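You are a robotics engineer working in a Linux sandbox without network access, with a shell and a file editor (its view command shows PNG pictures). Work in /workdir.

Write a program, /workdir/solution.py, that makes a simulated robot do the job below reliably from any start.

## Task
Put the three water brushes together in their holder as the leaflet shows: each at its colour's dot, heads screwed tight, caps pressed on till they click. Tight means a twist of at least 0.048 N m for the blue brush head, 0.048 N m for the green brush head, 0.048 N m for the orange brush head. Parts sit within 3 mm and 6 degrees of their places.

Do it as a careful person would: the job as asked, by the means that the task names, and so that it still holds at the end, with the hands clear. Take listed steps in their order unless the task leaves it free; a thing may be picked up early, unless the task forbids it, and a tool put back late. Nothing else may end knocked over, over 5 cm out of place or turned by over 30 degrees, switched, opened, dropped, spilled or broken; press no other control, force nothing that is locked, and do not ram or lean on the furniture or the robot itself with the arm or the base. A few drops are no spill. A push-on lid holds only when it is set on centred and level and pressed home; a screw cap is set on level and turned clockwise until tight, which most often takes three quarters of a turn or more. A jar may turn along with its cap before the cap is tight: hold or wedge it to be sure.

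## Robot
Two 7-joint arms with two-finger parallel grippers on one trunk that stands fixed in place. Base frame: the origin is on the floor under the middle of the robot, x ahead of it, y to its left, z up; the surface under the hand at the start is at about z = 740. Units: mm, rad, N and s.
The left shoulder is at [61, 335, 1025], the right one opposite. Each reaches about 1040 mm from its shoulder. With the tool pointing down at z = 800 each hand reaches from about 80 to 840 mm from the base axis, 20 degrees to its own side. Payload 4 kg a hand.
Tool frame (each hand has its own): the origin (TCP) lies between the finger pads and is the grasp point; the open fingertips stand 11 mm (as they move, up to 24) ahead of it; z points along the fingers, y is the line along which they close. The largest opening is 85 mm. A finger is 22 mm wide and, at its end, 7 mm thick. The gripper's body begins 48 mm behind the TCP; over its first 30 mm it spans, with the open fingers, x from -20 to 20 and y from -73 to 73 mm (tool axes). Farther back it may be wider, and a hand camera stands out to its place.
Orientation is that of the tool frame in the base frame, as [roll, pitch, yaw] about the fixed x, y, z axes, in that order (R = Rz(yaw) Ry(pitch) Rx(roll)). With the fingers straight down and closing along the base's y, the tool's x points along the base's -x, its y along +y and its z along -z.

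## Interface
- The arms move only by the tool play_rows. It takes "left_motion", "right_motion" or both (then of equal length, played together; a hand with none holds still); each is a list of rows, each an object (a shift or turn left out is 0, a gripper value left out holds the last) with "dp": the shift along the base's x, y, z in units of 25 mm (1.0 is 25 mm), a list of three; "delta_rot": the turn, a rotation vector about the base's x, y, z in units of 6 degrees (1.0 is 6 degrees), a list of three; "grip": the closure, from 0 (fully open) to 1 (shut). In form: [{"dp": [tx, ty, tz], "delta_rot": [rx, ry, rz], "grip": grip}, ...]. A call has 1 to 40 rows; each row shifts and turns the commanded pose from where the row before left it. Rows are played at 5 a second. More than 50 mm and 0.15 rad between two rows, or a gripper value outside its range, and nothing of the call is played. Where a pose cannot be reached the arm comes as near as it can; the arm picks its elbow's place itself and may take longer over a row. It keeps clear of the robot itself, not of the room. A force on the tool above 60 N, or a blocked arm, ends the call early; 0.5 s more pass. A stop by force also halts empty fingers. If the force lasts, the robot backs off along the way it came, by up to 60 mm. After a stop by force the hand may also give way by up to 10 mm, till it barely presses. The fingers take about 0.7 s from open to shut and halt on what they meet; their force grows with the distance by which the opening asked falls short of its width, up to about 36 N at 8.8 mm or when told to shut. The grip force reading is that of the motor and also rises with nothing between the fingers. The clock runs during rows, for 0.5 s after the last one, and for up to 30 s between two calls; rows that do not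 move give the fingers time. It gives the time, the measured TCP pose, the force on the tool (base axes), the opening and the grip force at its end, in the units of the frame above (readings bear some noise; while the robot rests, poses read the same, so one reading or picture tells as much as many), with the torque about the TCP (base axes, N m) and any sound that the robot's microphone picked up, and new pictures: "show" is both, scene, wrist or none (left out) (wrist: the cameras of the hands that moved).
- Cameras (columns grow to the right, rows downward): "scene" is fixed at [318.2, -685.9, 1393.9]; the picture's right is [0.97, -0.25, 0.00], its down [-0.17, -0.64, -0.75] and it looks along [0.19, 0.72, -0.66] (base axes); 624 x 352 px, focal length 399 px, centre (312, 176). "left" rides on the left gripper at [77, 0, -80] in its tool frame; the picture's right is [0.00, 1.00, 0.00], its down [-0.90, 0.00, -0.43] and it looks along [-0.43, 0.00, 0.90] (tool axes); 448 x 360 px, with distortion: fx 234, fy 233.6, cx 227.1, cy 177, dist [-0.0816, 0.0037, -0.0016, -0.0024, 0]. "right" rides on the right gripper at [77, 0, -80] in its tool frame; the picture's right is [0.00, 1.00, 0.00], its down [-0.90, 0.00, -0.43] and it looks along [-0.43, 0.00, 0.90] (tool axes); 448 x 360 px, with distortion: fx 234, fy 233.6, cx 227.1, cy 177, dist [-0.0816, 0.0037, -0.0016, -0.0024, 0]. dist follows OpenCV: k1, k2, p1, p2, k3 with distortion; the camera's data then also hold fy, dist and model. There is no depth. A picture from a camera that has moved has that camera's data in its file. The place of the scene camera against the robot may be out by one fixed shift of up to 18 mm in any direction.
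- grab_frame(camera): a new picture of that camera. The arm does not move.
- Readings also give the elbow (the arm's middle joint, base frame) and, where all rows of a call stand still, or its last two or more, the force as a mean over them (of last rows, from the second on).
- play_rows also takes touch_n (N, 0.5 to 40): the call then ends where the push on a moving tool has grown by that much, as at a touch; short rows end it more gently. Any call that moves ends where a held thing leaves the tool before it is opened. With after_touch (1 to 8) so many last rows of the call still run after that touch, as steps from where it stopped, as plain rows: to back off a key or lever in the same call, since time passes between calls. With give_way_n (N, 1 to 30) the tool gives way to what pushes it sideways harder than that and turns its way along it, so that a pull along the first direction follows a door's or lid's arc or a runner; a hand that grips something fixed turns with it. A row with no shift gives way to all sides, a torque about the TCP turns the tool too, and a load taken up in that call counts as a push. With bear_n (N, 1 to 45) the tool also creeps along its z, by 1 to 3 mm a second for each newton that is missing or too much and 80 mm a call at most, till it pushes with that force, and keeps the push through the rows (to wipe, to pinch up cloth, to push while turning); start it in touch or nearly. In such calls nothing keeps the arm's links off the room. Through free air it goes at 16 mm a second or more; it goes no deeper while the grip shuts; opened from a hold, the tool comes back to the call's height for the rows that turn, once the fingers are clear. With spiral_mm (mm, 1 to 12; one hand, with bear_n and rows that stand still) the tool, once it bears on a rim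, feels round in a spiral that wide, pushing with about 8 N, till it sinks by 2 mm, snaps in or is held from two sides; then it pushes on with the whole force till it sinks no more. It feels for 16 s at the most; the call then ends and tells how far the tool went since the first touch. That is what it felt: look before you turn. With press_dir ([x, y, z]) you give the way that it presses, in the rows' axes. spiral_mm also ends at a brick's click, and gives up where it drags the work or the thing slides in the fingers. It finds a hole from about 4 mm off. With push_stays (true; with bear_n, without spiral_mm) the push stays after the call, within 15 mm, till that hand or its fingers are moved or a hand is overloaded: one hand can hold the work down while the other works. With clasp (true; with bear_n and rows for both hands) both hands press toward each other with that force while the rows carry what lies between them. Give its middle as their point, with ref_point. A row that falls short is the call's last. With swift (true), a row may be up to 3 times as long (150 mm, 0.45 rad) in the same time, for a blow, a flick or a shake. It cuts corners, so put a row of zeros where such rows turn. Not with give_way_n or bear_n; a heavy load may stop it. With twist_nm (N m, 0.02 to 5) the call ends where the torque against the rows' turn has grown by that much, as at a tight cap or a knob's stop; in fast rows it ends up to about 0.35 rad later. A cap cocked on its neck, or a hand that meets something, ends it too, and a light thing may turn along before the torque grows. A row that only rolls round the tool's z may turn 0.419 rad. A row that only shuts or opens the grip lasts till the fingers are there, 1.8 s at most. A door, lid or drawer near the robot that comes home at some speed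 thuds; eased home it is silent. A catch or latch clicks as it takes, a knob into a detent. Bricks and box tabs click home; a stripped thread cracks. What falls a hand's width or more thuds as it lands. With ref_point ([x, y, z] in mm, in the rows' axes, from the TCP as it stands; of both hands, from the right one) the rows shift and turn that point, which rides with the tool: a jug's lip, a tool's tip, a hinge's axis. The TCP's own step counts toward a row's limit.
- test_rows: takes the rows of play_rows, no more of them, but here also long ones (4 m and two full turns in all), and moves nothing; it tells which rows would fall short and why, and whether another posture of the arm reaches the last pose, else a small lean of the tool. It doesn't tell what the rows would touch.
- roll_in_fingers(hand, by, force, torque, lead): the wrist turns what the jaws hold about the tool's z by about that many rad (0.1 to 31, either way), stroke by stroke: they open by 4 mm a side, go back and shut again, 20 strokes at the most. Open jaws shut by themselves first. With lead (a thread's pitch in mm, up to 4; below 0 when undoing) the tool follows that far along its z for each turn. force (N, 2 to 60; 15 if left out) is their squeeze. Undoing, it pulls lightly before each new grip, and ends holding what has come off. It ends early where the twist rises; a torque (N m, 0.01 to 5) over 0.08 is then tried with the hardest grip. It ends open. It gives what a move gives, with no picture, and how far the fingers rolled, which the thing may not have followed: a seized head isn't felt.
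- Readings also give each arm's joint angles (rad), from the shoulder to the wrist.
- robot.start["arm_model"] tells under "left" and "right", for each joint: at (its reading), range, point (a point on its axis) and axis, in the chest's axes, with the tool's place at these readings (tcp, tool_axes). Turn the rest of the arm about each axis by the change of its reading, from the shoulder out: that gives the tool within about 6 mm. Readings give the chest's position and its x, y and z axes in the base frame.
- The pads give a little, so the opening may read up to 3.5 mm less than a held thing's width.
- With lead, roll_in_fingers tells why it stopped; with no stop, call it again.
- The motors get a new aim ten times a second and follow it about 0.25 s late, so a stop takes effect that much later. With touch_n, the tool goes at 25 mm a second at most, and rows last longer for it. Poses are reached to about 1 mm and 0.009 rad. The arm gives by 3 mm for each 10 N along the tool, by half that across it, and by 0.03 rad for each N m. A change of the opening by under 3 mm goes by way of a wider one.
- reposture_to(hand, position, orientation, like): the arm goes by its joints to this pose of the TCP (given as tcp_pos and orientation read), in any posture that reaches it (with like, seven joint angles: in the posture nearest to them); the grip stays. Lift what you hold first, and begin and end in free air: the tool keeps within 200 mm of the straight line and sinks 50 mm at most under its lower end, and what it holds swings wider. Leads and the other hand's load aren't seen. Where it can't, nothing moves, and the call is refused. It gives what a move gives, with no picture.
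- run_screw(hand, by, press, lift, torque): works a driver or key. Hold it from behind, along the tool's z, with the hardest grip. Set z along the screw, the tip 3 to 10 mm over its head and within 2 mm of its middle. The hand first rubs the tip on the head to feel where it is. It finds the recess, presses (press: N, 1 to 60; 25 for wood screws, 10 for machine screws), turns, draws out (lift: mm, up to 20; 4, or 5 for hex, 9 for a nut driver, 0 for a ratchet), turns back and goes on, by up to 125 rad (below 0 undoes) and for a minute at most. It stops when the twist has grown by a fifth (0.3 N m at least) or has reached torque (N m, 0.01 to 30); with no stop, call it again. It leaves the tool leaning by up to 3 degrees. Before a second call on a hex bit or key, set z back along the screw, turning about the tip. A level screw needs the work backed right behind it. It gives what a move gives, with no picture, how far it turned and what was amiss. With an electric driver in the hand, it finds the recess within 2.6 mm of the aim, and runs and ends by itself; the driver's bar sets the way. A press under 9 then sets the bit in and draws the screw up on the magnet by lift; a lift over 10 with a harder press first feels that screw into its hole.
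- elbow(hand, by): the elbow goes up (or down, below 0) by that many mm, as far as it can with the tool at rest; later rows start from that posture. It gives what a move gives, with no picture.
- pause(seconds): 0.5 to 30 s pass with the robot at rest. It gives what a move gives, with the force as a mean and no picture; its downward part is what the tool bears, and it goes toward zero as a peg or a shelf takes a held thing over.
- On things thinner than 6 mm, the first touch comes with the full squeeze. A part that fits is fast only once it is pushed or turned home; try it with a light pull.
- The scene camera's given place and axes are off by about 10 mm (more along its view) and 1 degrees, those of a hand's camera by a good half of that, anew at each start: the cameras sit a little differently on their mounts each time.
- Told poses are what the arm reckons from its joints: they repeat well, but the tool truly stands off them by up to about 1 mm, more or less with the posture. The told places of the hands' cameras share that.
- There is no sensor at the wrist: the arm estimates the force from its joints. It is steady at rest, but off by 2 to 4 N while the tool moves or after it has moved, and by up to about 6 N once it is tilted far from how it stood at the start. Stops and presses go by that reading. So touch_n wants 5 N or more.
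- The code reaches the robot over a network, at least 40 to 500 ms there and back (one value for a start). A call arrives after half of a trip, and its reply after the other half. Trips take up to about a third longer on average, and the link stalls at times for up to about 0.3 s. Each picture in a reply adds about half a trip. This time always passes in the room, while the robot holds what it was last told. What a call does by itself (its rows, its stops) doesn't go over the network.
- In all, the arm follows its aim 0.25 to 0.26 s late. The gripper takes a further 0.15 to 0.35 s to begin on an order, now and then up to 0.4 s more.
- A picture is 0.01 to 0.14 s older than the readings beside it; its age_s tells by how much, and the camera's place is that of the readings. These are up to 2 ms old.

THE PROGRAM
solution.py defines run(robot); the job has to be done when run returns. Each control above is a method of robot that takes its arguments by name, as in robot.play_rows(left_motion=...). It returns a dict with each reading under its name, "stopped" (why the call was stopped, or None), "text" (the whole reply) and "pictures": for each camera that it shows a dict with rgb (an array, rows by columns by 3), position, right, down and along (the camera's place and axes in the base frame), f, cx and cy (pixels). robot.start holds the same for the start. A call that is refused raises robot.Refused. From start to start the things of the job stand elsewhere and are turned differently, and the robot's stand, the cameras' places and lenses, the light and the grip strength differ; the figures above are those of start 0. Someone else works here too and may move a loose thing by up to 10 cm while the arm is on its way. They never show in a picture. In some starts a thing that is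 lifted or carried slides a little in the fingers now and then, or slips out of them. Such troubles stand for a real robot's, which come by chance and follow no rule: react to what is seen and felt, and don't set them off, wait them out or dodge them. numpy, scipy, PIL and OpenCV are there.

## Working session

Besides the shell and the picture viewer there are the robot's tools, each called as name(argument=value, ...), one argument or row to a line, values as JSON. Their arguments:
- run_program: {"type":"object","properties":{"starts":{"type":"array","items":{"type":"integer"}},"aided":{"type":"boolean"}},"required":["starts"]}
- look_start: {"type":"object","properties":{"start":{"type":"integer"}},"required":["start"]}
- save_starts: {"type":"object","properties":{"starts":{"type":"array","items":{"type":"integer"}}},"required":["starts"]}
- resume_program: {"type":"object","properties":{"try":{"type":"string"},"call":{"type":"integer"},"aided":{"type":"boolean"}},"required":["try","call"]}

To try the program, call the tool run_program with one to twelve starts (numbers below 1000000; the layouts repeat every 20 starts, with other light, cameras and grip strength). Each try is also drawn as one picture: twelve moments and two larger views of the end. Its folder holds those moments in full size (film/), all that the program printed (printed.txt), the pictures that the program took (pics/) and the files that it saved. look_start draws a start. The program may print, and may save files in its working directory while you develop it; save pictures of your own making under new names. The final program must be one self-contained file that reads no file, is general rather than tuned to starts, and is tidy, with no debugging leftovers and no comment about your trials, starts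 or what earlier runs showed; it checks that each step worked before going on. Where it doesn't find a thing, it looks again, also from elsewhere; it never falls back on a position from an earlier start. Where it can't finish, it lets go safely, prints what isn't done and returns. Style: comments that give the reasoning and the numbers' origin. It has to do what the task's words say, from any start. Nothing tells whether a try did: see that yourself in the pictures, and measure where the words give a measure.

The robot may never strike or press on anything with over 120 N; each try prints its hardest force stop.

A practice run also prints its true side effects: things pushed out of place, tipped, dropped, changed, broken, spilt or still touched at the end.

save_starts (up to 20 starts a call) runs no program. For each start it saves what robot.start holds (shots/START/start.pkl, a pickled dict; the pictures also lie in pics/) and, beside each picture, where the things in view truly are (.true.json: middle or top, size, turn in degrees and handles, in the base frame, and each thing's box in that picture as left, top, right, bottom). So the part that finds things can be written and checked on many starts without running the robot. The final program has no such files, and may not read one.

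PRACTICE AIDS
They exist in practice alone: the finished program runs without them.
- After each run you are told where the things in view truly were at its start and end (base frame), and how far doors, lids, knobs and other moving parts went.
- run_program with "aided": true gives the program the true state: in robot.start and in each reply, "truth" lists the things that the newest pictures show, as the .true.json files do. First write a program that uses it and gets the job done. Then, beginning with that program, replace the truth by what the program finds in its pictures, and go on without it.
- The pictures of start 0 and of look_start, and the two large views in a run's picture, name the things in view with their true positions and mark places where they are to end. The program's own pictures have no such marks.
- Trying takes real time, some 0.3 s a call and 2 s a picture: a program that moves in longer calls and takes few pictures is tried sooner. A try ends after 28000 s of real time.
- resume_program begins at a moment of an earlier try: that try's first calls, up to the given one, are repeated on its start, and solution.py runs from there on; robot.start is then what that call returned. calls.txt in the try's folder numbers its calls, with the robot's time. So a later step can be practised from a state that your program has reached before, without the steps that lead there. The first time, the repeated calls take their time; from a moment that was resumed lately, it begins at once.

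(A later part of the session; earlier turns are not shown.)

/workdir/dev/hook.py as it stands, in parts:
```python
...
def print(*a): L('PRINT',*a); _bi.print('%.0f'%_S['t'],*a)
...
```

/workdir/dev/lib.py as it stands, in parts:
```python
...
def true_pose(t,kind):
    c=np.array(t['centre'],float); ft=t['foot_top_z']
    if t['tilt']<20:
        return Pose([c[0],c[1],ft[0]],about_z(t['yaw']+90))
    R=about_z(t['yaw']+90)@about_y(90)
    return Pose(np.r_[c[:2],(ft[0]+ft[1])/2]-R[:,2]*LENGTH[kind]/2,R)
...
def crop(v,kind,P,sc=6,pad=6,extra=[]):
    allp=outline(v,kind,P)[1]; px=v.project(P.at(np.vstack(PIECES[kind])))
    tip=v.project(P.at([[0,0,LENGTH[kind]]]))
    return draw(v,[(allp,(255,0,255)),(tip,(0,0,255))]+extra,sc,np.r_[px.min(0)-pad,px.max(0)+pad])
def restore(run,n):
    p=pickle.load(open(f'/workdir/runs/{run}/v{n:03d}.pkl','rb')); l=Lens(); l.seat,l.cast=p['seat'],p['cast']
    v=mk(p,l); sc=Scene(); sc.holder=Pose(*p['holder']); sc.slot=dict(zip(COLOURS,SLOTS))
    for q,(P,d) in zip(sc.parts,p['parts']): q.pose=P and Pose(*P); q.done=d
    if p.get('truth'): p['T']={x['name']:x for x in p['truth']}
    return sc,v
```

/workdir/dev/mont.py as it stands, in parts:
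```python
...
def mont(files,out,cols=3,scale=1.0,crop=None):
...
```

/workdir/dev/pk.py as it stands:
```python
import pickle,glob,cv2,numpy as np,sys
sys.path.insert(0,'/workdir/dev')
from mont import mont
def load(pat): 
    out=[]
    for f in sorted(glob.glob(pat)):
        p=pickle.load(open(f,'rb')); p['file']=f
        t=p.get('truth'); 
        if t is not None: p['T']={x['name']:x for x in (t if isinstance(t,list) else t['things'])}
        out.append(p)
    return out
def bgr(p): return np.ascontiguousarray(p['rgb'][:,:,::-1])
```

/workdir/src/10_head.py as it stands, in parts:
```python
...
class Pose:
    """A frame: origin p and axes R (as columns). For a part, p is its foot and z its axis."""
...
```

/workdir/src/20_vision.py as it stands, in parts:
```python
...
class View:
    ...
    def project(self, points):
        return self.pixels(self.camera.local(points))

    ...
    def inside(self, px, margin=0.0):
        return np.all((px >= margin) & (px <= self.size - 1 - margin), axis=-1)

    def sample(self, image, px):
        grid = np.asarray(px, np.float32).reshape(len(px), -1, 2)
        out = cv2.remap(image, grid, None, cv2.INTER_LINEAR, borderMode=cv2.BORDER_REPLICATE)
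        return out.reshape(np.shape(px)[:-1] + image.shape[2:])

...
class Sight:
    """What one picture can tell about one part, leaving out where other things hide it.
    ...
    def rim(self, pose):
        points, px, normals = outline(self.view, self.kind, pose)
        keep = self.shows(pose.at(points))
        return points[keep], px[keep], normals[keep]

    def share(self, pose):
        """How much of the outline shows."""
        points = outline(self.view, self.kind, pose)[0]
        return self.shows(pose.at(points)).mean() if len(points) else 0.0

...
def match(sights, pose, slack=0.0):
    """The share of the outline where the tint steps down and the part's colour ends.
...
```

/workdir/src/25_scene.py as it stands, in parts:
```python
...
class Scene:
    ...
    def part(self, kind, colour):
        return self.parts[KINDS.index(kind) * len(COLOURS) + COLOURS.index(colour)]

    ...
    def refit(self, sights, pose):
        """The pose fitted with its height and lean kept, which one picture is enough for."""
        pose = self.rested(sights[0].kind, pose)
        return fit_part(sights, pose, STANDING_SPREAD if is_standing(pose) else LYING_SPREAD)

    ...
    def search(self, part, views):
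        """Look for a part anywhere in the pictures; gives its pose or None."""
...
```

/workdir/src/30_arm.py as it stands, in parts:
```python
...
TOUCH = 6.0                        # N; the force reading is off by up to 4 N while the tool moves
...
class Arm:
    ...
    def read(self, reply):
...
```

run_program(
  starts=[4,7,10,14,17,8],
  aided=true,
)

```text
start 4: the program ran to its end; ended at 818 s after 323 calls; force stops 0; side effects: none; picture: runs/011_start4/film.png
truly, at the start (base frame, mm): blue brush barrel middle [414.0, 310.0, 764.0], turned -90.0 degrees; green brush barrel middle [414.0, 380.0, 764.0], turned -90.0 degrees; orange brush barrel middle [414.0, 240.0, 764.0], turned -90.0 degrees; blue brush head middle [278.0, -263.0, 784.0], turned -61.0 degrees; blue brush cap middle [428.0, -160.0, 779.0], turned -109.0 degrees; green brush head middle [370.0, -123.0, 784.0], turned -134.0 degrees; green brush cap middle [475.0, -299.0, 779.0], turned -177.0 degrees; orange brush head middle [318.0, -243.0, 784.0], turned -138.0 degrees; orange brush cap middle [487.0, -72.0, 779.0], turned -56.0 degrees; blue painting shirt middle [701.0, -291.0, 778.0], its own corners (two of the hem, then the upper outer ends) [[678.0, -321.0, 745.0], [688.0, -262.0, 745.0], [668.0, -196.0, 745.0], [744.0, -341.0, 745.0]], the middle of its top edge [705.0, -256.0, 804.0], 18% lying open; washing basket middle [695.0, -280.0, 770.0], turned -90.0 degrees; brush holder middle [435.0, 70.0, 775.0], turned -90.0 degrees; drawing board middle [410.0, 70.0, 757.0], turned -90.0 degrees; water brush leaflet middle [707.0, 64.0, 873.0], turned -90.0 degrees
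truly, at the end (base frame, mm): blue brush barrel middle [436.0, 131.0, 815.0], turned 90.0 degrees; green brush barrel middle [435.0, 71.0, 815.0], turned -90.0 degrees; orange brush barrel middle [435.0, 10.0, 815.0], turned -91.0 degrees; blue brush head middle [436.0, 131.0, 882.0], turned -62.0 degrees; blue brush cap middle [436.0, 131.0, 895.0], turned -103.0 degrees; green brush head middle [435.0, 71.0, 882.0], turned -141.0 degrees; green brush cap middle [435.0, 71.0, 895.0], turned -173.0 degrees; orange brush head middle [435.0, 10.0, 882.0], turned -150.0 degrees; orange brush cap middle [435.0, 10.0, 895.0], turned -60.0 degrees; brush holder middle [435.0, 71.0, 775.0], turned -90.0 degrees; drawing board middle [410.0, 70.0, 757.0], turned -90.0 degrees; water brush leaflet middle [707.0, 64.0, 873.0], turned -90.0 degrees; yellow painting shirt middle [689.0, 431.0, 778.0], its own corners (two of the hem, then the upper outer ends) [[712.0, 461.0, 745.0], [702.0, 403.0, 745.0], [721.0, 337.0, 745.0], [646.0, 482.0, 745.0]], the middle of its top edge [685.0, 396.0, 804.0], 17% lying open; washing basket middle [695.0, 420.0, 770.0], turned -90.0 degrees
818 All three brushes are put together.

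start 7: the program ran to its end; ended at 843 s after 350 calls; force stops 0; side effects: none; picture: runs/011_start7/film.png
truly, at the start (base frame, mm): blue brush barrel middle [514.0, 210.0, 764.0], turned -90.0 degrees; green brush barrel middle [514.0, 280.0, 764.0], turned -90.0 degrees; orange brush barrel middle [514.0, 140.0, 764.0], turned -90.0 degrees; blue brush head middle [387.0, -301.0, 784.0], turned -95.0 degrees; blue brush cap middle [610.0, -225.0, 779.0], turned -88.0 degrees; green brush head middle [478.0, -98.0, 784.0], turned -128.0 degrees; green brush cap middle [500.0, -285.0, 779.0], turned 69.0 degrees; orange brush head middle [431.0, -227.0, 784.0], turned -161.0 degrees; orange brush cap middle [638.0, -194.0, 779.0], turned 22.0 degrees; brush holder middle [535.0, -30.0, 775.0], turned -90.0 degrees; drawing board middle [510.0, -30.0, 757.0], turned -90.0 degrees
truly, at the end (base frame, mm): blue brush barrel middle [535.0, 31.0, 815.0], turned -91.0 degrees; green brush barrel middle [535.0, -29.0, 815.0], turned -90.0 degrees; orange brush barrel middle [535.0, -89.0, 815.0], turned -90.0 degrees; blue brush head middle [535.0, 31.0, 882.0], turned -47.0 degrees; blue brush cap middle [535.0, 31.0, 895.0], turned -90.0 degrees; green brush head middle [535.0, -29.0, 882.0], turned -147.0 degrees; green brush cap middle [535.0, -29.0, 895.0], turned 78.0 degrees; orange brush head middle [535.0, -89.0, 882.0], turned -122.0 degrees; orange brush cap middle [535.0, -89.0, 895.0], turned 10.0 degrees; brush holder middle [535.0, -29.0, 775.0], turned -90.0 degrees; drawing board middle [510.0, -30.0, 757.0], turned -90.0 degrees; water brush leaflet middle [816.0, -31.0, 873.0], turned -89.0 degrees
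843 All three brushes are put together.

start 10: the program ran to its end; ended at 687 s after 321 calls; force stops 0; side effects: none; picture: runs/011_start10/film.png
truly, at the start (base frame, mm): blue brush barrel middle [415.0, 360.0, 764.0], turned -90.0 degrees; green brush barrel middle [415.0, 430.0, 764.0], turned -90.0 degrees; orange brush barrel middle [415.0, 290.0, 764.0], turned -90.0 degrees; blue brush head middle [283.0, -137.0, 784.0], turned -65.0 degrees; blue brush cap middle [410.0, -52.0, 779.0], turned -79.0 degrees; green brush head middle [339.0, 35.0, 784.0], turned 135.0 degrees; green brush cap middle [419.0, -150.0, 779.0], turned 147.0 degrees; orange brush head middle [279.0, -30.0, 784.0], turned -91.0 degrees; orange brush cap middle [488.0, -2.0, 779.0], turned 16.0 degrees; brush holder middle [435.0, 120.0, 775.0], turned -90.0 degrees; drawing board middle [410.0, 120.0, 757.0], turned -90.0 degrees; yellow painting shirt middle [690.0, 481.0, 778.0], its own corners (two of the hem, then the upper outer ends) [[712.0, 511.0, 745.0], [702.0, 453.0, 745.0], [722.0, 386.0, 745.0], [646.0, 531.0, 745.0]], the middle of its top edge [685.0, 446.0, 804.0], 17% lying open; washing basket middle [695.0, 470.0, 770.0], turned -90.0 degrees; water brush leaflet middle [721.0, 122.0, 873.0], turned -88.0 degrees; blue painting shirt middle [700.0, -241.0, 778.0], its own corners (two of the hem, then the upper outer ends) [[678.0, -271.0, 745.0], [688.0, -213.0, 745.0], [668.0, -146.0, 745.0], [744.0, -291.0, 745.0]], the middle of its top edge [705.0, -206.0, 804.0], 18% lying open; washing basket middle [695.0, -230.0, 770.0], turned -90.0 degrees
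truly, at the end (base frame, mm): blue brush barrel middle [436.0, 180.0, 815.0], turned 89.0 degrees; green brush barrel middle [435.0, 120.0, 815.0], turned 92.0 degrees; orange brush barrel middle [436.0, 60.0, 815.0], turned -90.0 degrees; blue brush head middle [436.0, 180.0, 882.0], turned -61.0 degrees; blue brush cap middle [436.0, 180.0, 895.0], turned -79.0 degrees; green brush head middle [435.0, 120.0, 882.0], turned -150.0 degrees; green brush cap middle [435.0, 120.0, 895.0], turned 156.0 degrees; orange brush head middle [436.0, 60.0, 882.0], turned -100.0 degrees; orange brush cap middle [436.0, 60.0, 895.0], turned 20.0 degrees; brush holder middle [436.0, 120.0, 775.0], turned -90.0 degrees; drawing board middle [410.0, 120.0, 757.0], turned -90.0 degrees; water brush leaflet middle [721.0, 122.0, 873.0], turned -88.0 degrees; blue painting shirt middle [700.0, -241.0, 778.0], its own corners (two of the hem, then the upper outer ends) [[678.0, -271.0, 745.0], [688.0, -213.0, 745.0], [668.0, -146.0, 745.0], [744.0, -291.0, 745.0]], the middle of its top edge [705.0, -206.0, 804.0], 18% lying open; washing basket middle [695.0, -230.0, 770.0], turned -90.0 degrees
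686 All three brushes are put together.

start 14: the program ran to its end; ended at 764 s after 348 calls; force stops 0; side effects: none; picture: runs/011_start14/film.png
truly, at the start (base frame, mm): blue brush barrel middle [514.0, 160.0, 764.0], turned -90.0 degrees; green brush barrel middle [514.0, 230.0, 764.0], turned -90.0 degrees; orange brush barrel middle [514.0, 90.0, 764.0], turned -90.0 degrees; blue brush head middle [505.0, -523.0, 747.0], turned 160.0 degrees; blue brush cap middle [504.0, -302.0, 779.0], turned -35.0 degrees; green brush head middle [418.0, -242.0, 784.0], turned -151.0 degrees; green brush cap middle [536.0, -370.0, 779.0], turned -109.0 degrees; orange brush head middle [448.0, -303.0, 784.0], turned 48.0 degrees; orange brush cap middle [630.0, -240.0, 779.0], turned -133.0 degrees; brush holder middle [535.0, -80.0, 775.0], turned -90.0 degrees; drawing board middle [510.0, -80.0, 757.0], turned -90.0 degrees
truly, at the end (base frame, mm): blue brush barrel middle [536.0, -20.0, 815.0], turned -91.0 degrees; green brush barrel middle [535.0, -80.0, 815.0], turned -90.0 degrees; orange brush barrel middle [535.0, -140.0, 815.0], turned -89.0 degrees; blue brush head middle [536.0, -20.0, 882.0], turned 93.0 degrees; blue brush cap middle [536.0, -20.0, 895.0], turned -31.0 degrees; green brush head middle [535.0, -80.0, 882.0], turned -154.0 degrees; green brush cap middle [535.0, -80.0, 895.0], turned -107.0 degrees; orange brush head middle [535.0, -140.0, 882.0], turned 86.0 degrees; orange brush cap middle [535.0, -140.0, 895.0], turned -142.0 degrees; brush holder middle [535.0, -80.0, 775.0], turned -90.0 degrees; drawing board middle [510.0, -80.0, 757.0], turned -90.0 degrees; water brush leaflet middle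 [805.0, -80.0, 873.0], turned -90.0 degrees
764 All three brushes are put together.

start 17: the program ran to its end; ended at 1919 s after 1569 calls; force stops 0; side effects: none; picture: runs/011_start17/film.png
truly, at the start (base frame, mm): blue brush barrel middle [514.0, 360.0, 764.0], turned -90.0 degrees; green brush barrel middle [514.0, 430.0, 764.0], turned -90.0 degrees; orange brush barrel middle [514.0, 290.0, 764.0], turned -90.0 degrees; blue brush head middle [467.0, -221.0, 784.0], turned -132.0 degrees; blue brush cap middle [603.0, -98.0, 779.0], turned 54.0 degrees; green brush head middle [368.0, -79.0, 784.0], turned -87.0 degrees; green brush cap middle [540.0, -191.0, 779.0], turned 46.0 degrees; orange brush head middle [498.0, -153.0, 784.0], turned 38.0 degrees; orange brush cap middle [521.0, 9.0, 779.0], turned -17.0 degrees; yellow painting shirt middle [789.0, 481.0, 778.0], its own corners (two of the hem, then the upper outer ends) [[812.0, 511.0, 745.0], [802.0, 453.0, 745.0], [821.0, 387.0, 745.0], [746.0, 532.0, 745.0]], the middle of its top edge [785.0, 446.0, 804.0], 17% lying open; brush holder middle [535.0, 120.0, 775.0], turned -90.0 degrees; washing basket middle [795.0, 470.0, 770.0], turned -90.0 degrees; drawing board middle [510.0, 120.0, 757.0], turned -90.0 degrees; water brush leaflet middle [819.0, 117.0, 873.0], turned -92.0 degrees
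truly, at the end (base frame, mm): blue brush barrel middle [535.0, 181.0, 815.0], turned -91.0 degrees; green brush barrel middle [535.0, 121.0, 815.0], turned -90.0 degrees; orange brush barrel middle [534.0, 61.0, 815.0], turned -91.0 degrees; blue brush head middle [535.0, 181.0, 882.0], turned 164.0 degrees; blue brush cap middle [607.0, -100.0, 779.0], turned 45.0 degrees; green brush head middle [535.0, 121.0, 882.0], turned -141.0 degrees; green brush cap middle [535.0, 121.0, 895.0], turned 72.0 degrees; orange brush head middle [534.0, 61.0, 882.0], turned 39.0 degrees; orange brush cap middle [534.0, 61.0, 895.0], turned -7.0 degrees; brush holder middle [535.0, 121.0, 775.0], turned -90.0 degrees; drawing board middle [510.0, 120.0, 757.0], turned -90.0 degrees; water brush leaflet middle [819.0, 117.0, 873.0], turned -92.0 degrees
691 Trying again: no grip on the orange cap was found.
716 Trying again: no grip on the orange cap was found.
742 Trying again: no grip on the orange cap was found.
768 Trying again: no grip on the orange cap was found.
795 Trying again: no grip on the orange cap was found.
822 Trying again: no grip on the orange cap was found.
849 Trying again: no grip on the orange cap was found.
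878 Trying again: no grip on the orange cap was found.
906 Trying again: no grip on the orange cap was found.
934 Trying again: no grip on the orange cap was found.
1919 Not done: blue cap.

start 8: the program ran to its end; ended at 226 s after 184 calls; force stops 0; side effects: none; picture: runs/011_start8/film.png
truly, at the start (base frame, mm): blue brush barrel middle [465.0, 160.0, 764.0], turned -90.0 degrees; green brush barrel middle [465.0, 230.0, 764.0], turned -90.0 degrees; orange brush barrel middle [465.0, 90.0, 764.0], turned -90.0 degrees; blue brush head middle [354.0, -375.0, 784.0], turned -142.0 degrees; blue brush cap middle [483.0, -344.0, 779.0], turned 21.0 degrees; green brush head middle [427.0, -144.0, 784.0], turned -154.0 degrees; green brush cap middle [560.0, -380.0, 779.0], turned -105.0 degrees; orange brush head middle [379.0, -273.0, 784.0], turned -9.0 degrees; orange brush cap middle [487.0, -229.0, 779.0], turned -179.0 degrees; brush holder middle [485.0, -80.0, 775.0], turned -90.0 degrees; water brush leaflet middle [755.0, -80.0, 873.0], turned -90.0 degrees; drawing board middle [460.0, -80.0, 757.0], turned -90.0 degrees; blue painting shirt middle [750.0, -441.0, 778.0], its own corners (two of the hem, then the upper outer ends) [[728.0, -471.0, 745.0], [738.0, -413.0, 745.0], [718.0, -346.0, 745.0], [794.0, -491.0, 745.0]], the middle of its top edge [755.0, -406.0, 804.0], 18% lying open; washing basket middle [745.0, -430.0, 770.0], turned -90.0 degrees; yellow painting shirt middle [740.0, 281.0, 778.0], its own corners (two of the hem, then the upper outer ends) [[762.0, 311.0, 745.0], [752.0, 253.0, 745.0], [772.0, 186.0, 745.0], [696.0, 331.0, 745.0]], the middle of its top edge [735.0, 246.0, 804.0],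 17% lying open; washing basket middle [745.0, 270.0, 770.0], turned -90.0 degrees
truly, at the end (base frame, mm): blue brush barrel middle [465.0, 160.0, 764.0], turned -90.0 degrees; green brush barrel middle [465.0, 230.0, 764.0], turned -90.0 degrees; orange brush barrel middle [465.0, 90.0, 764.0], turned -90.0 degrees; blue brush head middle [354.0, -375.0, 784.0], turned -142.0 degrees; blue brush cap middle [483.0, -344.0, 779.0], turned 21.0 degrees; green brush head middle [427.0, -144.0, 784.0], turned -154.0 degrees; green brush cap middle [560.0, -380.0, 779.0], turned -105.0 degrees; orange brush head middle [379.0, -273.0, 784.0], turned -9.0 degrees; orange brush cap middle [487.0, -229.0, 779.0], turned -179.0 degrees; brush holder middle [485.0, -80.0, 775.0], turned -90.0 degrees; drawing board middle [460.0, -80.0, 757.0], turned -90.0 degrees; water brush leaflet middle [755.0, -80.0, 873.0], turned -90.0 degrees
 again: no grip on the green barrel was found.
128 Trying again: no grip on the blue barrel was found.
130 Trying again: no grip on the blue barrel was found.
132 Trying again: no grip on the blue barrel was found.
134 Trying again: no grip on the blue barrel was found.
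136 Trying again: no grip on the blue barrel was found.
137 Trying again: no grip on the blue barrel was found.
139 Trying again: no grip on the blue barrel was found.
141 Trying again: no grip on the blue barrel was found.
143 Trying again: no grip on the blue barrel was found.
145 Trying again: no grip on the blue barrel was found.
161 Trying again: no grip on the orange barrel was found.
163 Trying again: no grip on the orange barrel was found.
164 Trying again: no grip on the orange barrel was found.
166 Trying again: no grip on the orange barrel was found.
168 Trying again: no grip on the orange barrel was found.
170 Trying again: no grip on the orange barrel was found.
172 Trying again: no grip on the orange barrel was found.
174 Trying again: no grip on the orange barrel was found.
176 Trying again: no grip on the orange barrel was found.
178 Trying again: no grip on the orange barrel was found.
180 Trying again: no grip on the green barrel was found.
182 Trying again: no grip on the green barrel was found.
184 Trying again: no grip on the green barrel was found.
186 Trying again: no grip on the green barrel was found.
188 Trying again: no grip on the green barrel was found.
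190 Trying again: no grip on the green barrel was found.
192 Trying again: no grip on the green barrel was found.
194 Trying again: no grip on the green barrel was found.
196 Trying again: no grip on the green barrel was found.
197 Trying again: no grip on the green barrel was found.
199 Trying again: no grip on the blue barrel was found.
201 Trying again: no grip on the blue barrel was found.
203 Trying again: no grip on the blue barrel was found.
205 Trying again: no grip on the blue barrel was found.
207 Trying again: no grip on the blue barrel was found.
209 Trying again: no grip on the blue barrel was found.
211 Trying again: no grip on the blue barrel was found.
213 Trying again: no grip on the blue barrel was found.
215 Trying again: no grip on the blue barrel was found.
217 Trying again: no grip on the blue barrel was found.
226 Stopped: the right arm did not get where it was sent.
226 Not done: orange barrel, green barrel, blue barrel, orange head, green head, blue head, orange cap, green cap, blue cap.
```

```bash
cd /workdir; cat > dev/f.sh <<'EOF'
#!/bin/bash
# f.sh run t0 t1 [pattern]
awk -v a=$2 -v b=$3 '$1>=a && $1<=b' /workdir/runs/$1/log.txt | grep -E "${4:-.}" | sed 's/ j \[.*el \[[^]]*\]//; s/  */ /g; s/the force on the tool changed.*/TOUCH/' | cut -c1-${W:-210}
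EOF
chmod +x dev/f.sh; dev/f.sh 011_start8 0 93 "CAL|SEARCH|PRINT|NOREACH|advance" | head -30; dev/f.sh 011_start8 217 230 | tail -12
```

```text
 23.1 CAL left [-1.7 -1.9 2.9 -0.8 -0.1 0.3] [486.4 -78.9 791. ] -0.02 [485.0, -80.0, 775.0]
 28.0 SEARCH orange barrel [v6,v7] (array([466. , 90.9, 763.5]), 90, '0.97') ([465.0, 90.0, 764.0], -90.0, 90, 758.0)
 28.0 SEARCH green barrel [v6,v7] (array([466.2, 231. , 763.5]), 90, '0.95') ([465.0, 230.0, 764.0], -90.0, 90, 758.0)
 28.0 SEARCH blue barrel [v6,v7] (array([466.2, 161. , 763.4]), 90, '0.98') ([465.0, 160.0, 764.0], -90.0, 90, 758.0)
 52.0 CAL right [-0.2 -1. -2.3 -0.1 0.3 -0. ] [485.8 -80.2 793.4] 0.58 [485.0, -80.0, 775.0]
 58.5 SEARCH orange head [v6,v7,v13,v14] (array([ 378.8, -273.5, 785.4]), 0, '0.86') ([379.0, -273.0, 784.0], -9.0, 0, 758.0)
 58.5 SEARCH green head [v6,v7,v13,v14] None ([427.0, -144.0, 784.0], -154.0, 0, 758.0)
 58.5 SEARCH blue head [v6,v7,v13,v14] (array([ 354.3, -377.1, 785.4]), 0, '0.85') ([354.0, -375.0, 784.0], -142.0, 0, 758.0)
 58.5 SEARCH orange cap [v6,v7,v13,v14] (array([ 485.8, -228.8, 780.4]), 0, '0.90') ([487.0, -229.0, 779.0], -179.0, 0, 758.0)
 58.5 SEARCH green cap [v6,v7,v13,v14] (array([ 560.4, -378.2, 780.4]), 0, '0.94') ([560.0, -380.0, 779.0], -105.0, 0, 758.0)
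 58.5 SEARCH blue cap [v6,v7,v13,v14] (array([ 482.7, -343.3, 780.4]), 0, '0.93') ([483.0, -344.0, 779.0], 21.0, 0, 758.0)
 69.0 SEARCH green head [v7,v13,v14,v15] (array([ 425.2, -144.7, 786.7]), 3, '0.81') ([427.0, -144.0, 784.0], -154.0, 0, 758.0)
 69.0 advance orange barrel 
 89.4 PRINT Trying again: no grip on the orange barrel was found.
 89.4 advance orange barrel 
 91.3 PRINT Trying again: no grip on the orange barrel was found.
 91.3 advance orange barrel 
 222.2 . r [ 527.3 -104.4 997.9 525.9 -23.2] w 85.2 F [0.4, 0.9, 0.0]
 223.4 . r [529.7 -78.6 995.4 540.7 -25.2] w 85.2 F [0.7, 1.1, 0.3]
 223.4 LOOK 17
 223.4 withdraw 
 225.4 . r [ 529.2 -79.9 1034.1 540.1 -24.3] w 85.2 F [0.0, 1.8, -2.6] right hand out of reach, approached as far as the arm can: row 3 (row 3: joint 6 at its end (1 is at the shoulder); short by 20.0 mm and 0.
 226.3 . r [ 527.9 -81. 1044. 539.6 -23.5] w 85.2 F [-0.4, 0.8, -1.4] right hand out of reach, approached as far as the arm can: row 1 (row 1: joint 6 at its end (1 is at the shoulder); short by 9.0 mm and 0.05
 226.3 PRINT Stopped: the right arm did not get where it was sent.
 226.3 PRINT Not done: orange barrel, green barrel, blue barrel, orange head, green head, blue head, orange cap, green cap, blue cap.
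```

```bash
cd /workdir; dev/f.sh 011_start17 650 720 "PRINT|NOREACH|advance|take|park|unwind" | head -22; echo ...; dev/f.sh 011_start17 935 2000 "PRINT|advance|take|put_down|mount|inspect" | cut -c1-170 | head -40
```

```text
 661.1 advance orange cap 
 674.5 unwind left 
 690.7 PRINT Trying again: no grip on the orange cap was found.
 690.7 advance orange cap 
 701.7 unwind left 
 716.5 PRINT Trying again: no grip on the orange cap was found.
 716.5 advance orange cap 
...
 948.5 take Plan(1.17 right [ 541.2 -189.3 789.6 165. 0. ] 30.0 stand [ 525.1 -179.6 789.1 150. 0. ]) green cap 
 967.6 put_down right [stand] 
 978.1 advance green cap 
 978.1 take Plan(1.04 right [ 527.1 -199.3 789.6 180. 0. ] 30.0 mount [ 535.8 120.7 905.6 -189.3 0. ]) green cap 
 994.5 mount right 
1011.8 advance blue cap 
1028.2 take Plan(0.61 right [604.1 -95.7 789.6 180. 0. ] 30.0 stand [605. -99.4 789.1 180. 0. ]) blue cap 
1041.2 put_down right [stand] 
1051.7 advance blue cap 
1073.4 take Plan(0.61 right [606.7 -99. 789.6 90. 0. ] 30.0 stand [605. -99.4 789.1 90. 0. ]) blue cap 
1092.5 put_down right [stand] 
1102.3 advance blue cap 
1118.6 take Plan(0.60 right [606.7 -99. 789.6 90. 0. ] 30.0 stand [605. -99.4 789.1 90. 0. ]) blue cap 
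1131.8 put_down right [stand] 
1142.4 advance blue cap 
1158.0 take Plan(0.60 right [606.7 -99. 789.6 90. 0. ] 30.0 stand [605. -99.4 789.1 90. 0. ]) blue cap 
1174.7 put_down right [stand] 
1185.2 advance blue cap 
1200.1 take Plan(0.60 right [606.7 -99. 789.6 90. 0. ] 30.0 stand [605. -99.4 789.1 90. 0. ]) blue cap 
1216.4 put_down right [stand] 
1226.7 advance blue cap 
1241.9 take Plan(0.60 right [606.7 -99. 789.6 90. 0. ] 30.0 stand [605. -99.4 789.1 90. 0. ]) blue cap 
1260.7 put_down right [stand] 
1271.1 advance blue cap 
1286.3 take Plan(0.60 right [606.7 -99. 789.6 90. 0. ] 30.0 stand [605. -99.4 789.1 90. 0. ]) blue cap 
1302.7 put_down right [stand] 
1312.5 advance blue cap 
1327.6 take Plan(0.60 right [606.7 -99. 789.6 90. 0. ] 30.0 stand [605. -99.4 789.1 90. 0. ]) blue cap 
1342.6 put_down right [stand] 
1352.7 advance blue cap 
1367.9 take Plan(0.60 right [606.7 -99. 789.6 90. 0. ] 30.0 stand [605. -99.4 789.1 90. 0. ]) blue cap 
1389.8 put_down right [stand] 
1401.4 advance blue cap 
1416.5 take Plan(0.60 right [606.7 -99. 789.6 90. 0. ] 30.0 stand [605. -99.4 789.1 90. 0. ]) blue cap 
1430.2 put_down right [stand] 
1440.5 inspect 
1452.9 advance orange cap 
1452.9 take Plan(2.79 right [522.1 10. 802.6 300. 0. ] 22.0 mount [536.1 60.7 918.6 -51.1 -0. ]) orange cap 
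1472.2 mount right 
1488.9 advance blue cap 
```

```bash
cd /workdir; dev/f.sh 011_start17 1011.8 1028.3 | cut -c1-260 | head -20; dev/f.sh 011_start17 0 70 "CAL|SEARCH.*orange cap";  dev/f.sh 011_start17 640 691 | tail -12 | cut -c1-200; grep -A12 -m1 "^ *1011.8 *advance" runs/011_start17/log.txt | grep " \. l" | tail -1
```

```text
1011.8 . r [ 536.1 122.7 954.1 -169. 0.3] w 30.0 F [-0.5, -1.2, 0.7]
1011.8 LOOK 57
1011.8 advance blue cap 
1011.8 park right 
1016.2 . r [ 380.1 -318.5 1052. -195.8 -0.2] w 30.0 F [-1.6, -0.8, 0.0]
1016.2 NOREACH [[ 380.2 499.8 1051.7 -2935.5 0.5],[ 604.1 -95.7 854.6 -2955. 0. ],[ 604.1 -95.7 854.6 -2955. 0. ],[ 604.1 -95.7 789.6 -2955. 0. ],[ 604.1 -95.7 991.1 -2955. 0. ],[ 535.6 180.7 991.1 -2972.6 -0. 
1016.2 NOREACH [[ 380.2 499.8 1051.7 -2935.5 0.5],[ 604.1 -95.7 854.6 -2955. 0. ],[ 604.1 -95.7 854.6 -2955. 0. ],[ 604.1 -95.7 789.6 -2955. 0. ],[ 604.1 -95.7 991.1 -2955. 0. ],[ 535.6 180.7 991.1 -3332.6 -0. 
1016.2 NOREACH [[ 380.2 499.8 1051.7 -2935.5 0.5],[ 604.1 -95.7 916.1 -3315. 0. ],[ 604.1 -95.7 854.6 -3315. 0. ],[ 604.1 -95.7 789.6 -3315. 0. ],[ 604.1 -95.7 991.1 -3315. 0. ],[ 535.6 180.7 991.1 -2972.6 -0. 
1016.2 NOREACH [[ 380.2 499.8 1051.7 -2935.5 0.5],[ 604.1 -95.7 916.1 -3315. 0. ],[ 604.1 -95.7 854.6 -3315. 0. ],[ 604.1 -95.7 789.6 -3315. 0. ],[ 604.1 -95.7 991.1 -3315. 0. ],[ 535.6 180.7 991.1 -3332.6 -0. 
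1016.2 NOREACH [[ 380.2 499.8 1051.7 -2935.5 0.5],[ 604.1 -95.7 854.6 -2970. 0. ],[ 604.1 -95.7 854.6 -2970. 0. ],[ 604.1 -95.7 789.6 -2970. 0. ],[ 604.1 -95.7 991.1 -2970. 0. ],[ 535.6 180.7 991.1 -2972.6 -0. 
1016.2 NOREACH [[ 380.2 499.8 1051.7 -2935.5 0.5],[ 604.1 -95.7 854.6 -2970. 0. ],[ 604.1 -95.7 854.6 -2970. 0. ],[ 604.1 -95.7 789.6 -2970. 0. ],[ 604.1 -95.7 991.1 -2970. 0. ],[ 535.6 180.7 991.1 -3332.6 -0. 
1016.2 NOREACH [[ 380.2 499.8 1051.7 -2935.5 0.5],[ 604.1 -95.7 916.1 -3330. 0. ],[ 604.1 -95.7 854.6 -3330. 0. ],[ 604.1 -95.7 789.6 -3330. 0. ],[ 604.1 -95.7 991.1 -3330. 0. ],[ 535.6 180.7 991.1 -2972.6 -0. 
1016.2 NOREACH [[ 380.2 499.8 1051.7 -2935.5 0.5],[ 604.1 -95.7 916.1 -3330. 0. ],[ 604.1 -95.7 854.6 -3330. 0. ],[ 604.1 -95.7 789.6 -3330. 0. ],[ 604.1 -95.7 991.1 -3330. 0. ],[ 535.6 180.7 991.1 -3332.6 -0. 
1016.2 NOREACH [[ 380.2 499.8 1051.7 -2935.5 0.5],[ 604.1 -95.7 854.6 -2940. 0. ],[ 604.1 -95.7 854.6 -2940. 0. ],[ 604.1 -95.7 789.6 -2940. 0. ],[ 604.1 -95.7 991.1 -2940. 0. ],[ 535.6 180.7 991.1 -2972.6 -0. 
1016.2 NOREACH [[ 380.2 499.8 1051.7 -2935.5 0.5],[ 604.1 -95.7 854.6 -2940. 0. ],[ 604.1 -95.7 854.6 -2940. 0. ],[ 604.1 -95.7 789.6 -2940. 0. ],[ 604.1 -95.7 991.1 -2940. 0. ],[ 535.6 180.7 991.1 -3332.6 -0. 
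1016.2 NOREACH [[ 380.2 499.8 1051.7 -2935.5 0.5],[ 604.1 -95.7 916.1 -3300. 0. ],[ 604.1 -95.7 854.6 -3300. 0. ],[ 604.1 -95.7 789.6 -3300. 0. ],[ 604.1 -95.7 991.1 -3300. 0. ],[ 535.6 180.7 991.1 -2972.6 -0. 
1016.2 NOREACH [[ 380.2 499.8 1051.7 -2935.5 0.5],[ 604.1 -95.7 916.1 -3300. 0. ],[ 604.1 -95.7 854.6 -3300. 0. ],[ 604.1 -95.7 789.6 -3300. 0. ],[ 604.1 -95.7 991.1 -3300. 0. ],[ 535.6 180.7 991.1 -3332.6 -0. 
1016.2 NOREACH [[ 380.2 499.8 1051.7 -2935.5 0.5],[ 604.1 -95.7 854.6 -2970. 0. ],[ 604.1 -95.7 854.6 -2970. 0. ],[ 604.1 -95.7 789.6 -2970. 0. ],[ 604.1 -95.7 991.1 -2970. 0. ],[ 535.6 180.7 991.1 -2992.6 -0. 
1016.2 NOREACH [[ 380.2 499.8 1051.7 -2935.5 0.5],[ 604.1 -95.7 854.6 -2970. 0. ],[ 604.1 -95.7 854.6 -2970. 0. ],[ 604.1 -95.7 789.6 -2970. 0. ],[ 604.1 -95.7 991.1 -2970. 0. ],[ 535.6 180.7 991.1 -3352.6 -0. 
1016.2 NOREACH [[ 380.2 499.8 1051.7 -2935.5 0.5],[ 604.1 -95.7 916.1 -3330. 0. ],[ 604.1 -95.7 854.6 -3330. 0. ],[ 604.1 -95.7 789.6 -3330. 0. ],[ 604.1 -95.7 991.1 -3330. 0. ],[ 535.6 180.7 991.1 -2992.6 -0. 
 22.7 CAL left [ 1.4 -1.8 -4.7 -0.7 -0.5 -0.3] [534.5 120.4 791.1] 0.12 [535.0, 120.0, 775.0]
 57.6 CAL right [ -1.8 1.9 -15.4 -0. 0. -0.2] [535.8 120.7 791.6] 0.23 [535.0, 120.0, 775.0]
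 63.8 SEARCH orange cap [v6,v7,v13,v14] None ([521.0, 9.0, 779.0], -17.0, 0, 758.0)
 69.7 SEARCH orange cap [v7,v13,v14,v15] (array([524.6, 25.6, 764.6]), 90, '0.77') ([521.0, 9.0, 779.0], -17.0, 0, 758.0)
 667.0 . l [530.6 130.3 940.4 285.5 -7. ] w 84.6 F [0.7, 0.7, 2.0]
 669.5 . l [526.8 75.7 940.9 351. -14.9] w 84.6 F [0.9, 0.0, -0.4]
 672.8 . l [520.2 0.8 940.9 438.7 -25.4] w 84.6 F [0.0, 2.5, -0.1]
 674.5 . l [520.3 1.2 851.8 438.6 -25.4] w 84.6 F [0.5, -0.3, 0.1]
 674.5 LOOK 42
 674.5 CONF orange cap ([524.2, 23.4, 764.1], 74, 90.0) ([521.0, 9.0, 779.0], -17.0, 0, 758.0) m 0.71 r 0.47
 674.5 unwind left 
 678.0 . l [ 520.5 1.3 1026.4 438.6 -25.3] w 84.6 F [0.9, 0.2, -0.2]
 690.7 . l [ 537.1 405. 1025.3 360.1 -0.1] w 84.6 F [0.7, -1.0, -0.8]
 690.7 PRINT Trying again: no grip on the orange cap was found.
 690.7 advance orange cap 
 690.7 check_mouth orange cap 
```

```bash
cd /workdir; cat > dev/stat.py <<'EOF'
import sys,glob,re,os
for d in sorted(sum((glob.glob(f'/workdir/runs/{a}_start*') for a in sys.argv[1:]),[]),key=lambda d:int(d.split('start')[1])):
    if not os.path.exists(d+'/log.txt'): continue
    o=[];mx=-999;hy=0;nr=0;mm=1
    for l in open(d+'/log.txt'):
        w=l.split()
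        if len(w)<2: continue
        if w[1]=='CAL': hy=float(re.findall(r'\[(.*?)\]',l)[1].split()[1])
        if w[1]=='FELT':
            v=float(w[7])
            if -20<v<{'barrel':29,'head':12,'cap':36}[w[3]]: o.append(f'{w[2][0]}{w[3][0]}{v:.1f}')
        if w[1]=='FOOT' and (w[2] in('None','inf') or abs(float(w[2]))>2): o.append('(F'+w[2]+')')
        if w[1]=='put_down': o.append('PUT')
        if w[1]=='PRINT' and 'All' not in l: o.append('!')
        if w[1]=='NOREACH': nr+=1
        if w[1]=='CONF': mm=min(mm,float(w[-3]))
        m=re.search(r'\. l .* el \[(\d+), (-?\d+)',l)
        if m and hy: mx=max(mx,int(m[2])-hy)
    el=open(d+'/calls.txt').read().count('elbow')
    print(d.split('/')[-1],' '.join(o)[:260],f'| elbow {mx:.0f} x{el} noreach {nr} minconf {mm}')
EOF
python3 dev/stat.py 011; grep -h CAL runs/011*/log.txt | sed 's/  */ /g' | cut -d' ' -f4- | cut -c1-100
```

```text
011_start4 ob1.4 gb1.4 (F2.14) bb1.7 oh5.9 gh6.4 bh6.4 oc0.6 gc1.2 bc0.8 | elbow 378 x0 noreach 0 minconf 0.83
011_start7 ob2.6 gb0.9 bb0.9 oh5.8 PUT gh6.0 bh5.5 oc1.1 gc0.6 bc0.9 | elbow 410 x0 noreach 0 minconf 0.68
011_start8 ! ! ! ! ! ! ! ! ! ! ! ! ! ! ! ! ! ! ! ! ! ! ! ! ! ! ! ! ! ! ! ! ! ! ! ! ! ! ! ! ! ! ! ! ! ! ! ! ! ! ! ! ! ! ! ! ! ! ! ! ! ! | elbow 406 x0 noreach 0 minconf 1
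011_start10 (F2.03) ob2.3 (F2.79) gb2.0 (F2.73) bb1.8 oh5.6 gh6.0 bh5.9 oc-0.1 gc1.1 bc1.2 | elbow 389 x0 noreach 0 minconf 0.85
011_start14 ob0.7 gb0.5 bb0.5 oh6.1 gh6.0 PUT bh6.1 oc1.1 gc1.4 bc1.1 | elbow 433 x0 noreach 4 minconf 0.85
011_start17 ob1.0 (F2.73) gb2.1 PUT bb-1.6 bb1.3 oh5.8 gh5.8 bh6.2 ! ! ! ! ! ! ! ! ! ! PUT gc0.9 PUT PUT PUT PUT PUT PUT PUT PUT PUT PUT (F2.08) oc2.5 PUT PUT PUT PUT PUT PUT PUT PUT PUT PUT ! | elbow 377 x0 noreach 681 minconf 0.65
left [ 2.5 0.2 5. -0.4 0.2 0.2] [436.4 120.7 790.9] 0.05 [435.0, 120.0, 775.0]
right [-0.1 -5.2 0.7 -0.4 0.4 -0.4] [435.2 119.9 792.1] 0.12 [435.0, 120.0, 775.0]
left [ 6.2 5.3 8.5 -0.5 0.8 0.1] [534.9 -80.2 791.1] -0.12 [535.0, -80.0, 775.0]
right [-3.3 3.8 1.7 0.2 -0.2 -0. ] [535. -78.6 792.1] 0.15 [535.0, -80.0, 775.0]
left [ 1.4 -1.8 -4.7 -0.7 -0.5 -0.3] [534.5 120.4 791.1] 0.12 [535.0, 120.0, 775.0]
right [ -1.8 1.9 -15.4 -0. 0. -0.2] [535.8 120.7 791.6] 0.23 [535.0, 120.0, 775.0]
left [ 1.1 -0.2 2.5 -0.1 0.1 -0. ] [435.2 70.7 790.3] 0.26 [435.0, 70.0, 775.0]
right [ 4. -1.5 -5.7 -0.1 0.3 -0.2] [435.1 69.8 792. ] 0.16 [435.0, 70.0, 775.0]
left [ 4.9 5. -4.7 -0.1 0. -0.5] [534.9 -30. 790.6] 0.0 [535.0, -30.0, 775.0]
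right [ 0.5 4.5 -4. -0.4 -0.3 -0.1] [533.7 -28.8 790.5] -0.07 [535.0, -30.0, 775.0]
left [-1.7 -1.9 2.9 -0.8 -0.1 0.3] [486.4 -78.9 791. ] -0.02 [485.0, -80.0, 775.0]
right [-0.2 -1. -2.3 -0.1 0.3 -0. ] [485.8 -80.2 793.4] 0.58 [485.0, -80.0, 775.0]
```

```bash
cd /workdir; cat > /tmp/t.py <<'EOF'
exec(open('/workdir/dev/lib.py').read())
ims=[]
for run,n,k,c in [('011_start17',13,'cap','orange'),('011_start17',14,'cap','orange'),('011_start17',15,'cap','orange'),('011_start17',41,'cap','orange'),('011_start17',42,'cap','orange')]:
    sc,v=restore(run,n); part=sc.part(k,c); s=[Sight(sc,v,part)]
    T=true_pose(v.p['T'].get(f'{c} brush {k}',{'centre':[521,9,779],'tilt':0,'yaw':0,'foot_top_z':[758,800]}),k)
    T=sc.refit(s,T); t0=time.time(); P=sc.search(part,[v])
    print(n,'true match %.2f share %.2f'%(match(s,T),s[0].share(T)),P and (P.p,P.lean,match(s,P)),time.time()-t0)
    if v.inside(v.project(T.p),10): ims.append(crop(v,k,T,4,25,[(s[0].rim(T)[1],(0,255,255))]))
mont(ims,'/tmp/m.png',5)
EOF
python3 /tmp/t.py; grep -h CONF runs/011_start7/log.txt | awk '$(NF-2)<0.8' | sed 's/  */ /g'
```

```text
13 true match 0.52 share 1.00 None 0.11267995834350586
14 true match 0.44 share 0.35 None 0.11675834655761719
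15 true match 0.56 share 1.00 (array([519.86,   5.  , 764.61]), 89.99993680735402, np.float64(0.704814115330554)) 0.1615300178527832
41 true match 0.00 share 0.00 None 0.007239103317260742
42 true match 0.58 share 0.90 (array([518.41,   3.32, 764.11]), 89.99990495397381, np.float64(0.7133521369329219)) 0.19762134552001953
 252.2 CONF orange head ([431.3, -226.8, 782.6], 0, 0.0) ([431.0, -227.0, 784.0], -161.0, 0, 758.0) m 0.68 r 0.39
```

View /tmp/m.png

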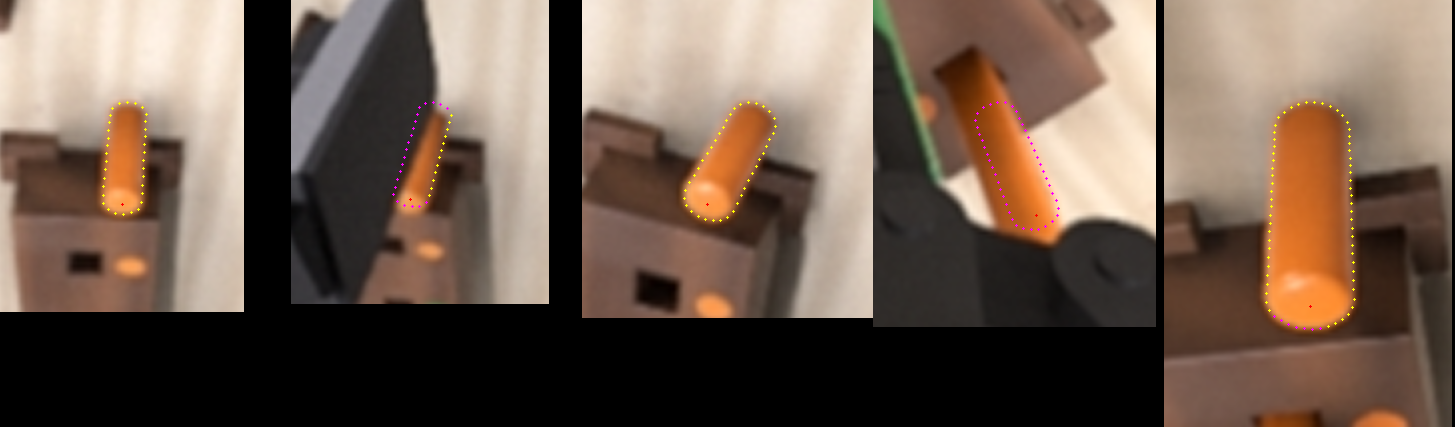

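```bash
cd /workdir; cat > /tmp/t.py <<'EOF'
exec(open('/workdir/dev/lib.py').read())
sc,v=restore('011_start17',42); part=sc.part('cap','orange'); s=Sight(sc,v,part)
T=sc.refit([s],Pose([521,9,757.5])); _,px,n=s.rim(T)
for i in range(0,len(px),8):
    f=lambda im,o:v.sample(im,px[i:i+1]+o*n[i:i+1])[0]
    print(px[i].round(),'rgb',f(v.rgb,-1.5).round(),f(v.rgb,2).round(),'tint %.2f %.2f map %.2f %.2f'%(f(s.tint,-1),f(s.tint,2),f(s.map,-1),f(s.map,1.5)))
print(v.lens.cast)
cv2.imwrite('/tmp/m.png',np.hstack([v.rgb[:,:,::-1],np.dstack([s.map*255]*3)]))
EOF
python3 /tmp/t.py
```

```text
[241. 175.] rgb [212. 119.  55.] [62. 36. 21.] tint 0.88 0.70 map 1.00 0.81
[219. 170.] rgb [242. 142.  67.] [83. 46. 24.] tint 0.83 0.74 map 1.00 0.93
[220. 153.] rgb [218. 124.  62.] [149. 122. 103.] tint 0.75 0.28 map 1.00 0.06
[220. 137.] rgb [199. 112.  58.] [180. 152. 133.] tint 0.70 0.23 map 1.00 0.00
[227. 125.] rgb [166.  87.  39.] [186. 159. 137.] tint 0.77 0.23 map 0.96 0.00
[239. 133.] rgb [137.  85.  56.] [124. 109.  95.] tint 0.50 0.20 map 0.23 0.00
[240. 147.] rgb [161.  98.  64.] [37. 21. 12.] tint 0.59 0.68 map 0.52 0.39
[240. 164.] rgb [162.  96.  59.] [54. 31. 18.] tint 0.65 0.65 map 0.80 0.34
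[0.01 0.03][ WARN:0@0.371] global loadsave.cpp:1063 imwrite_ Unsupported depth image for selected encoder is fallbacked to CV_8U.
```

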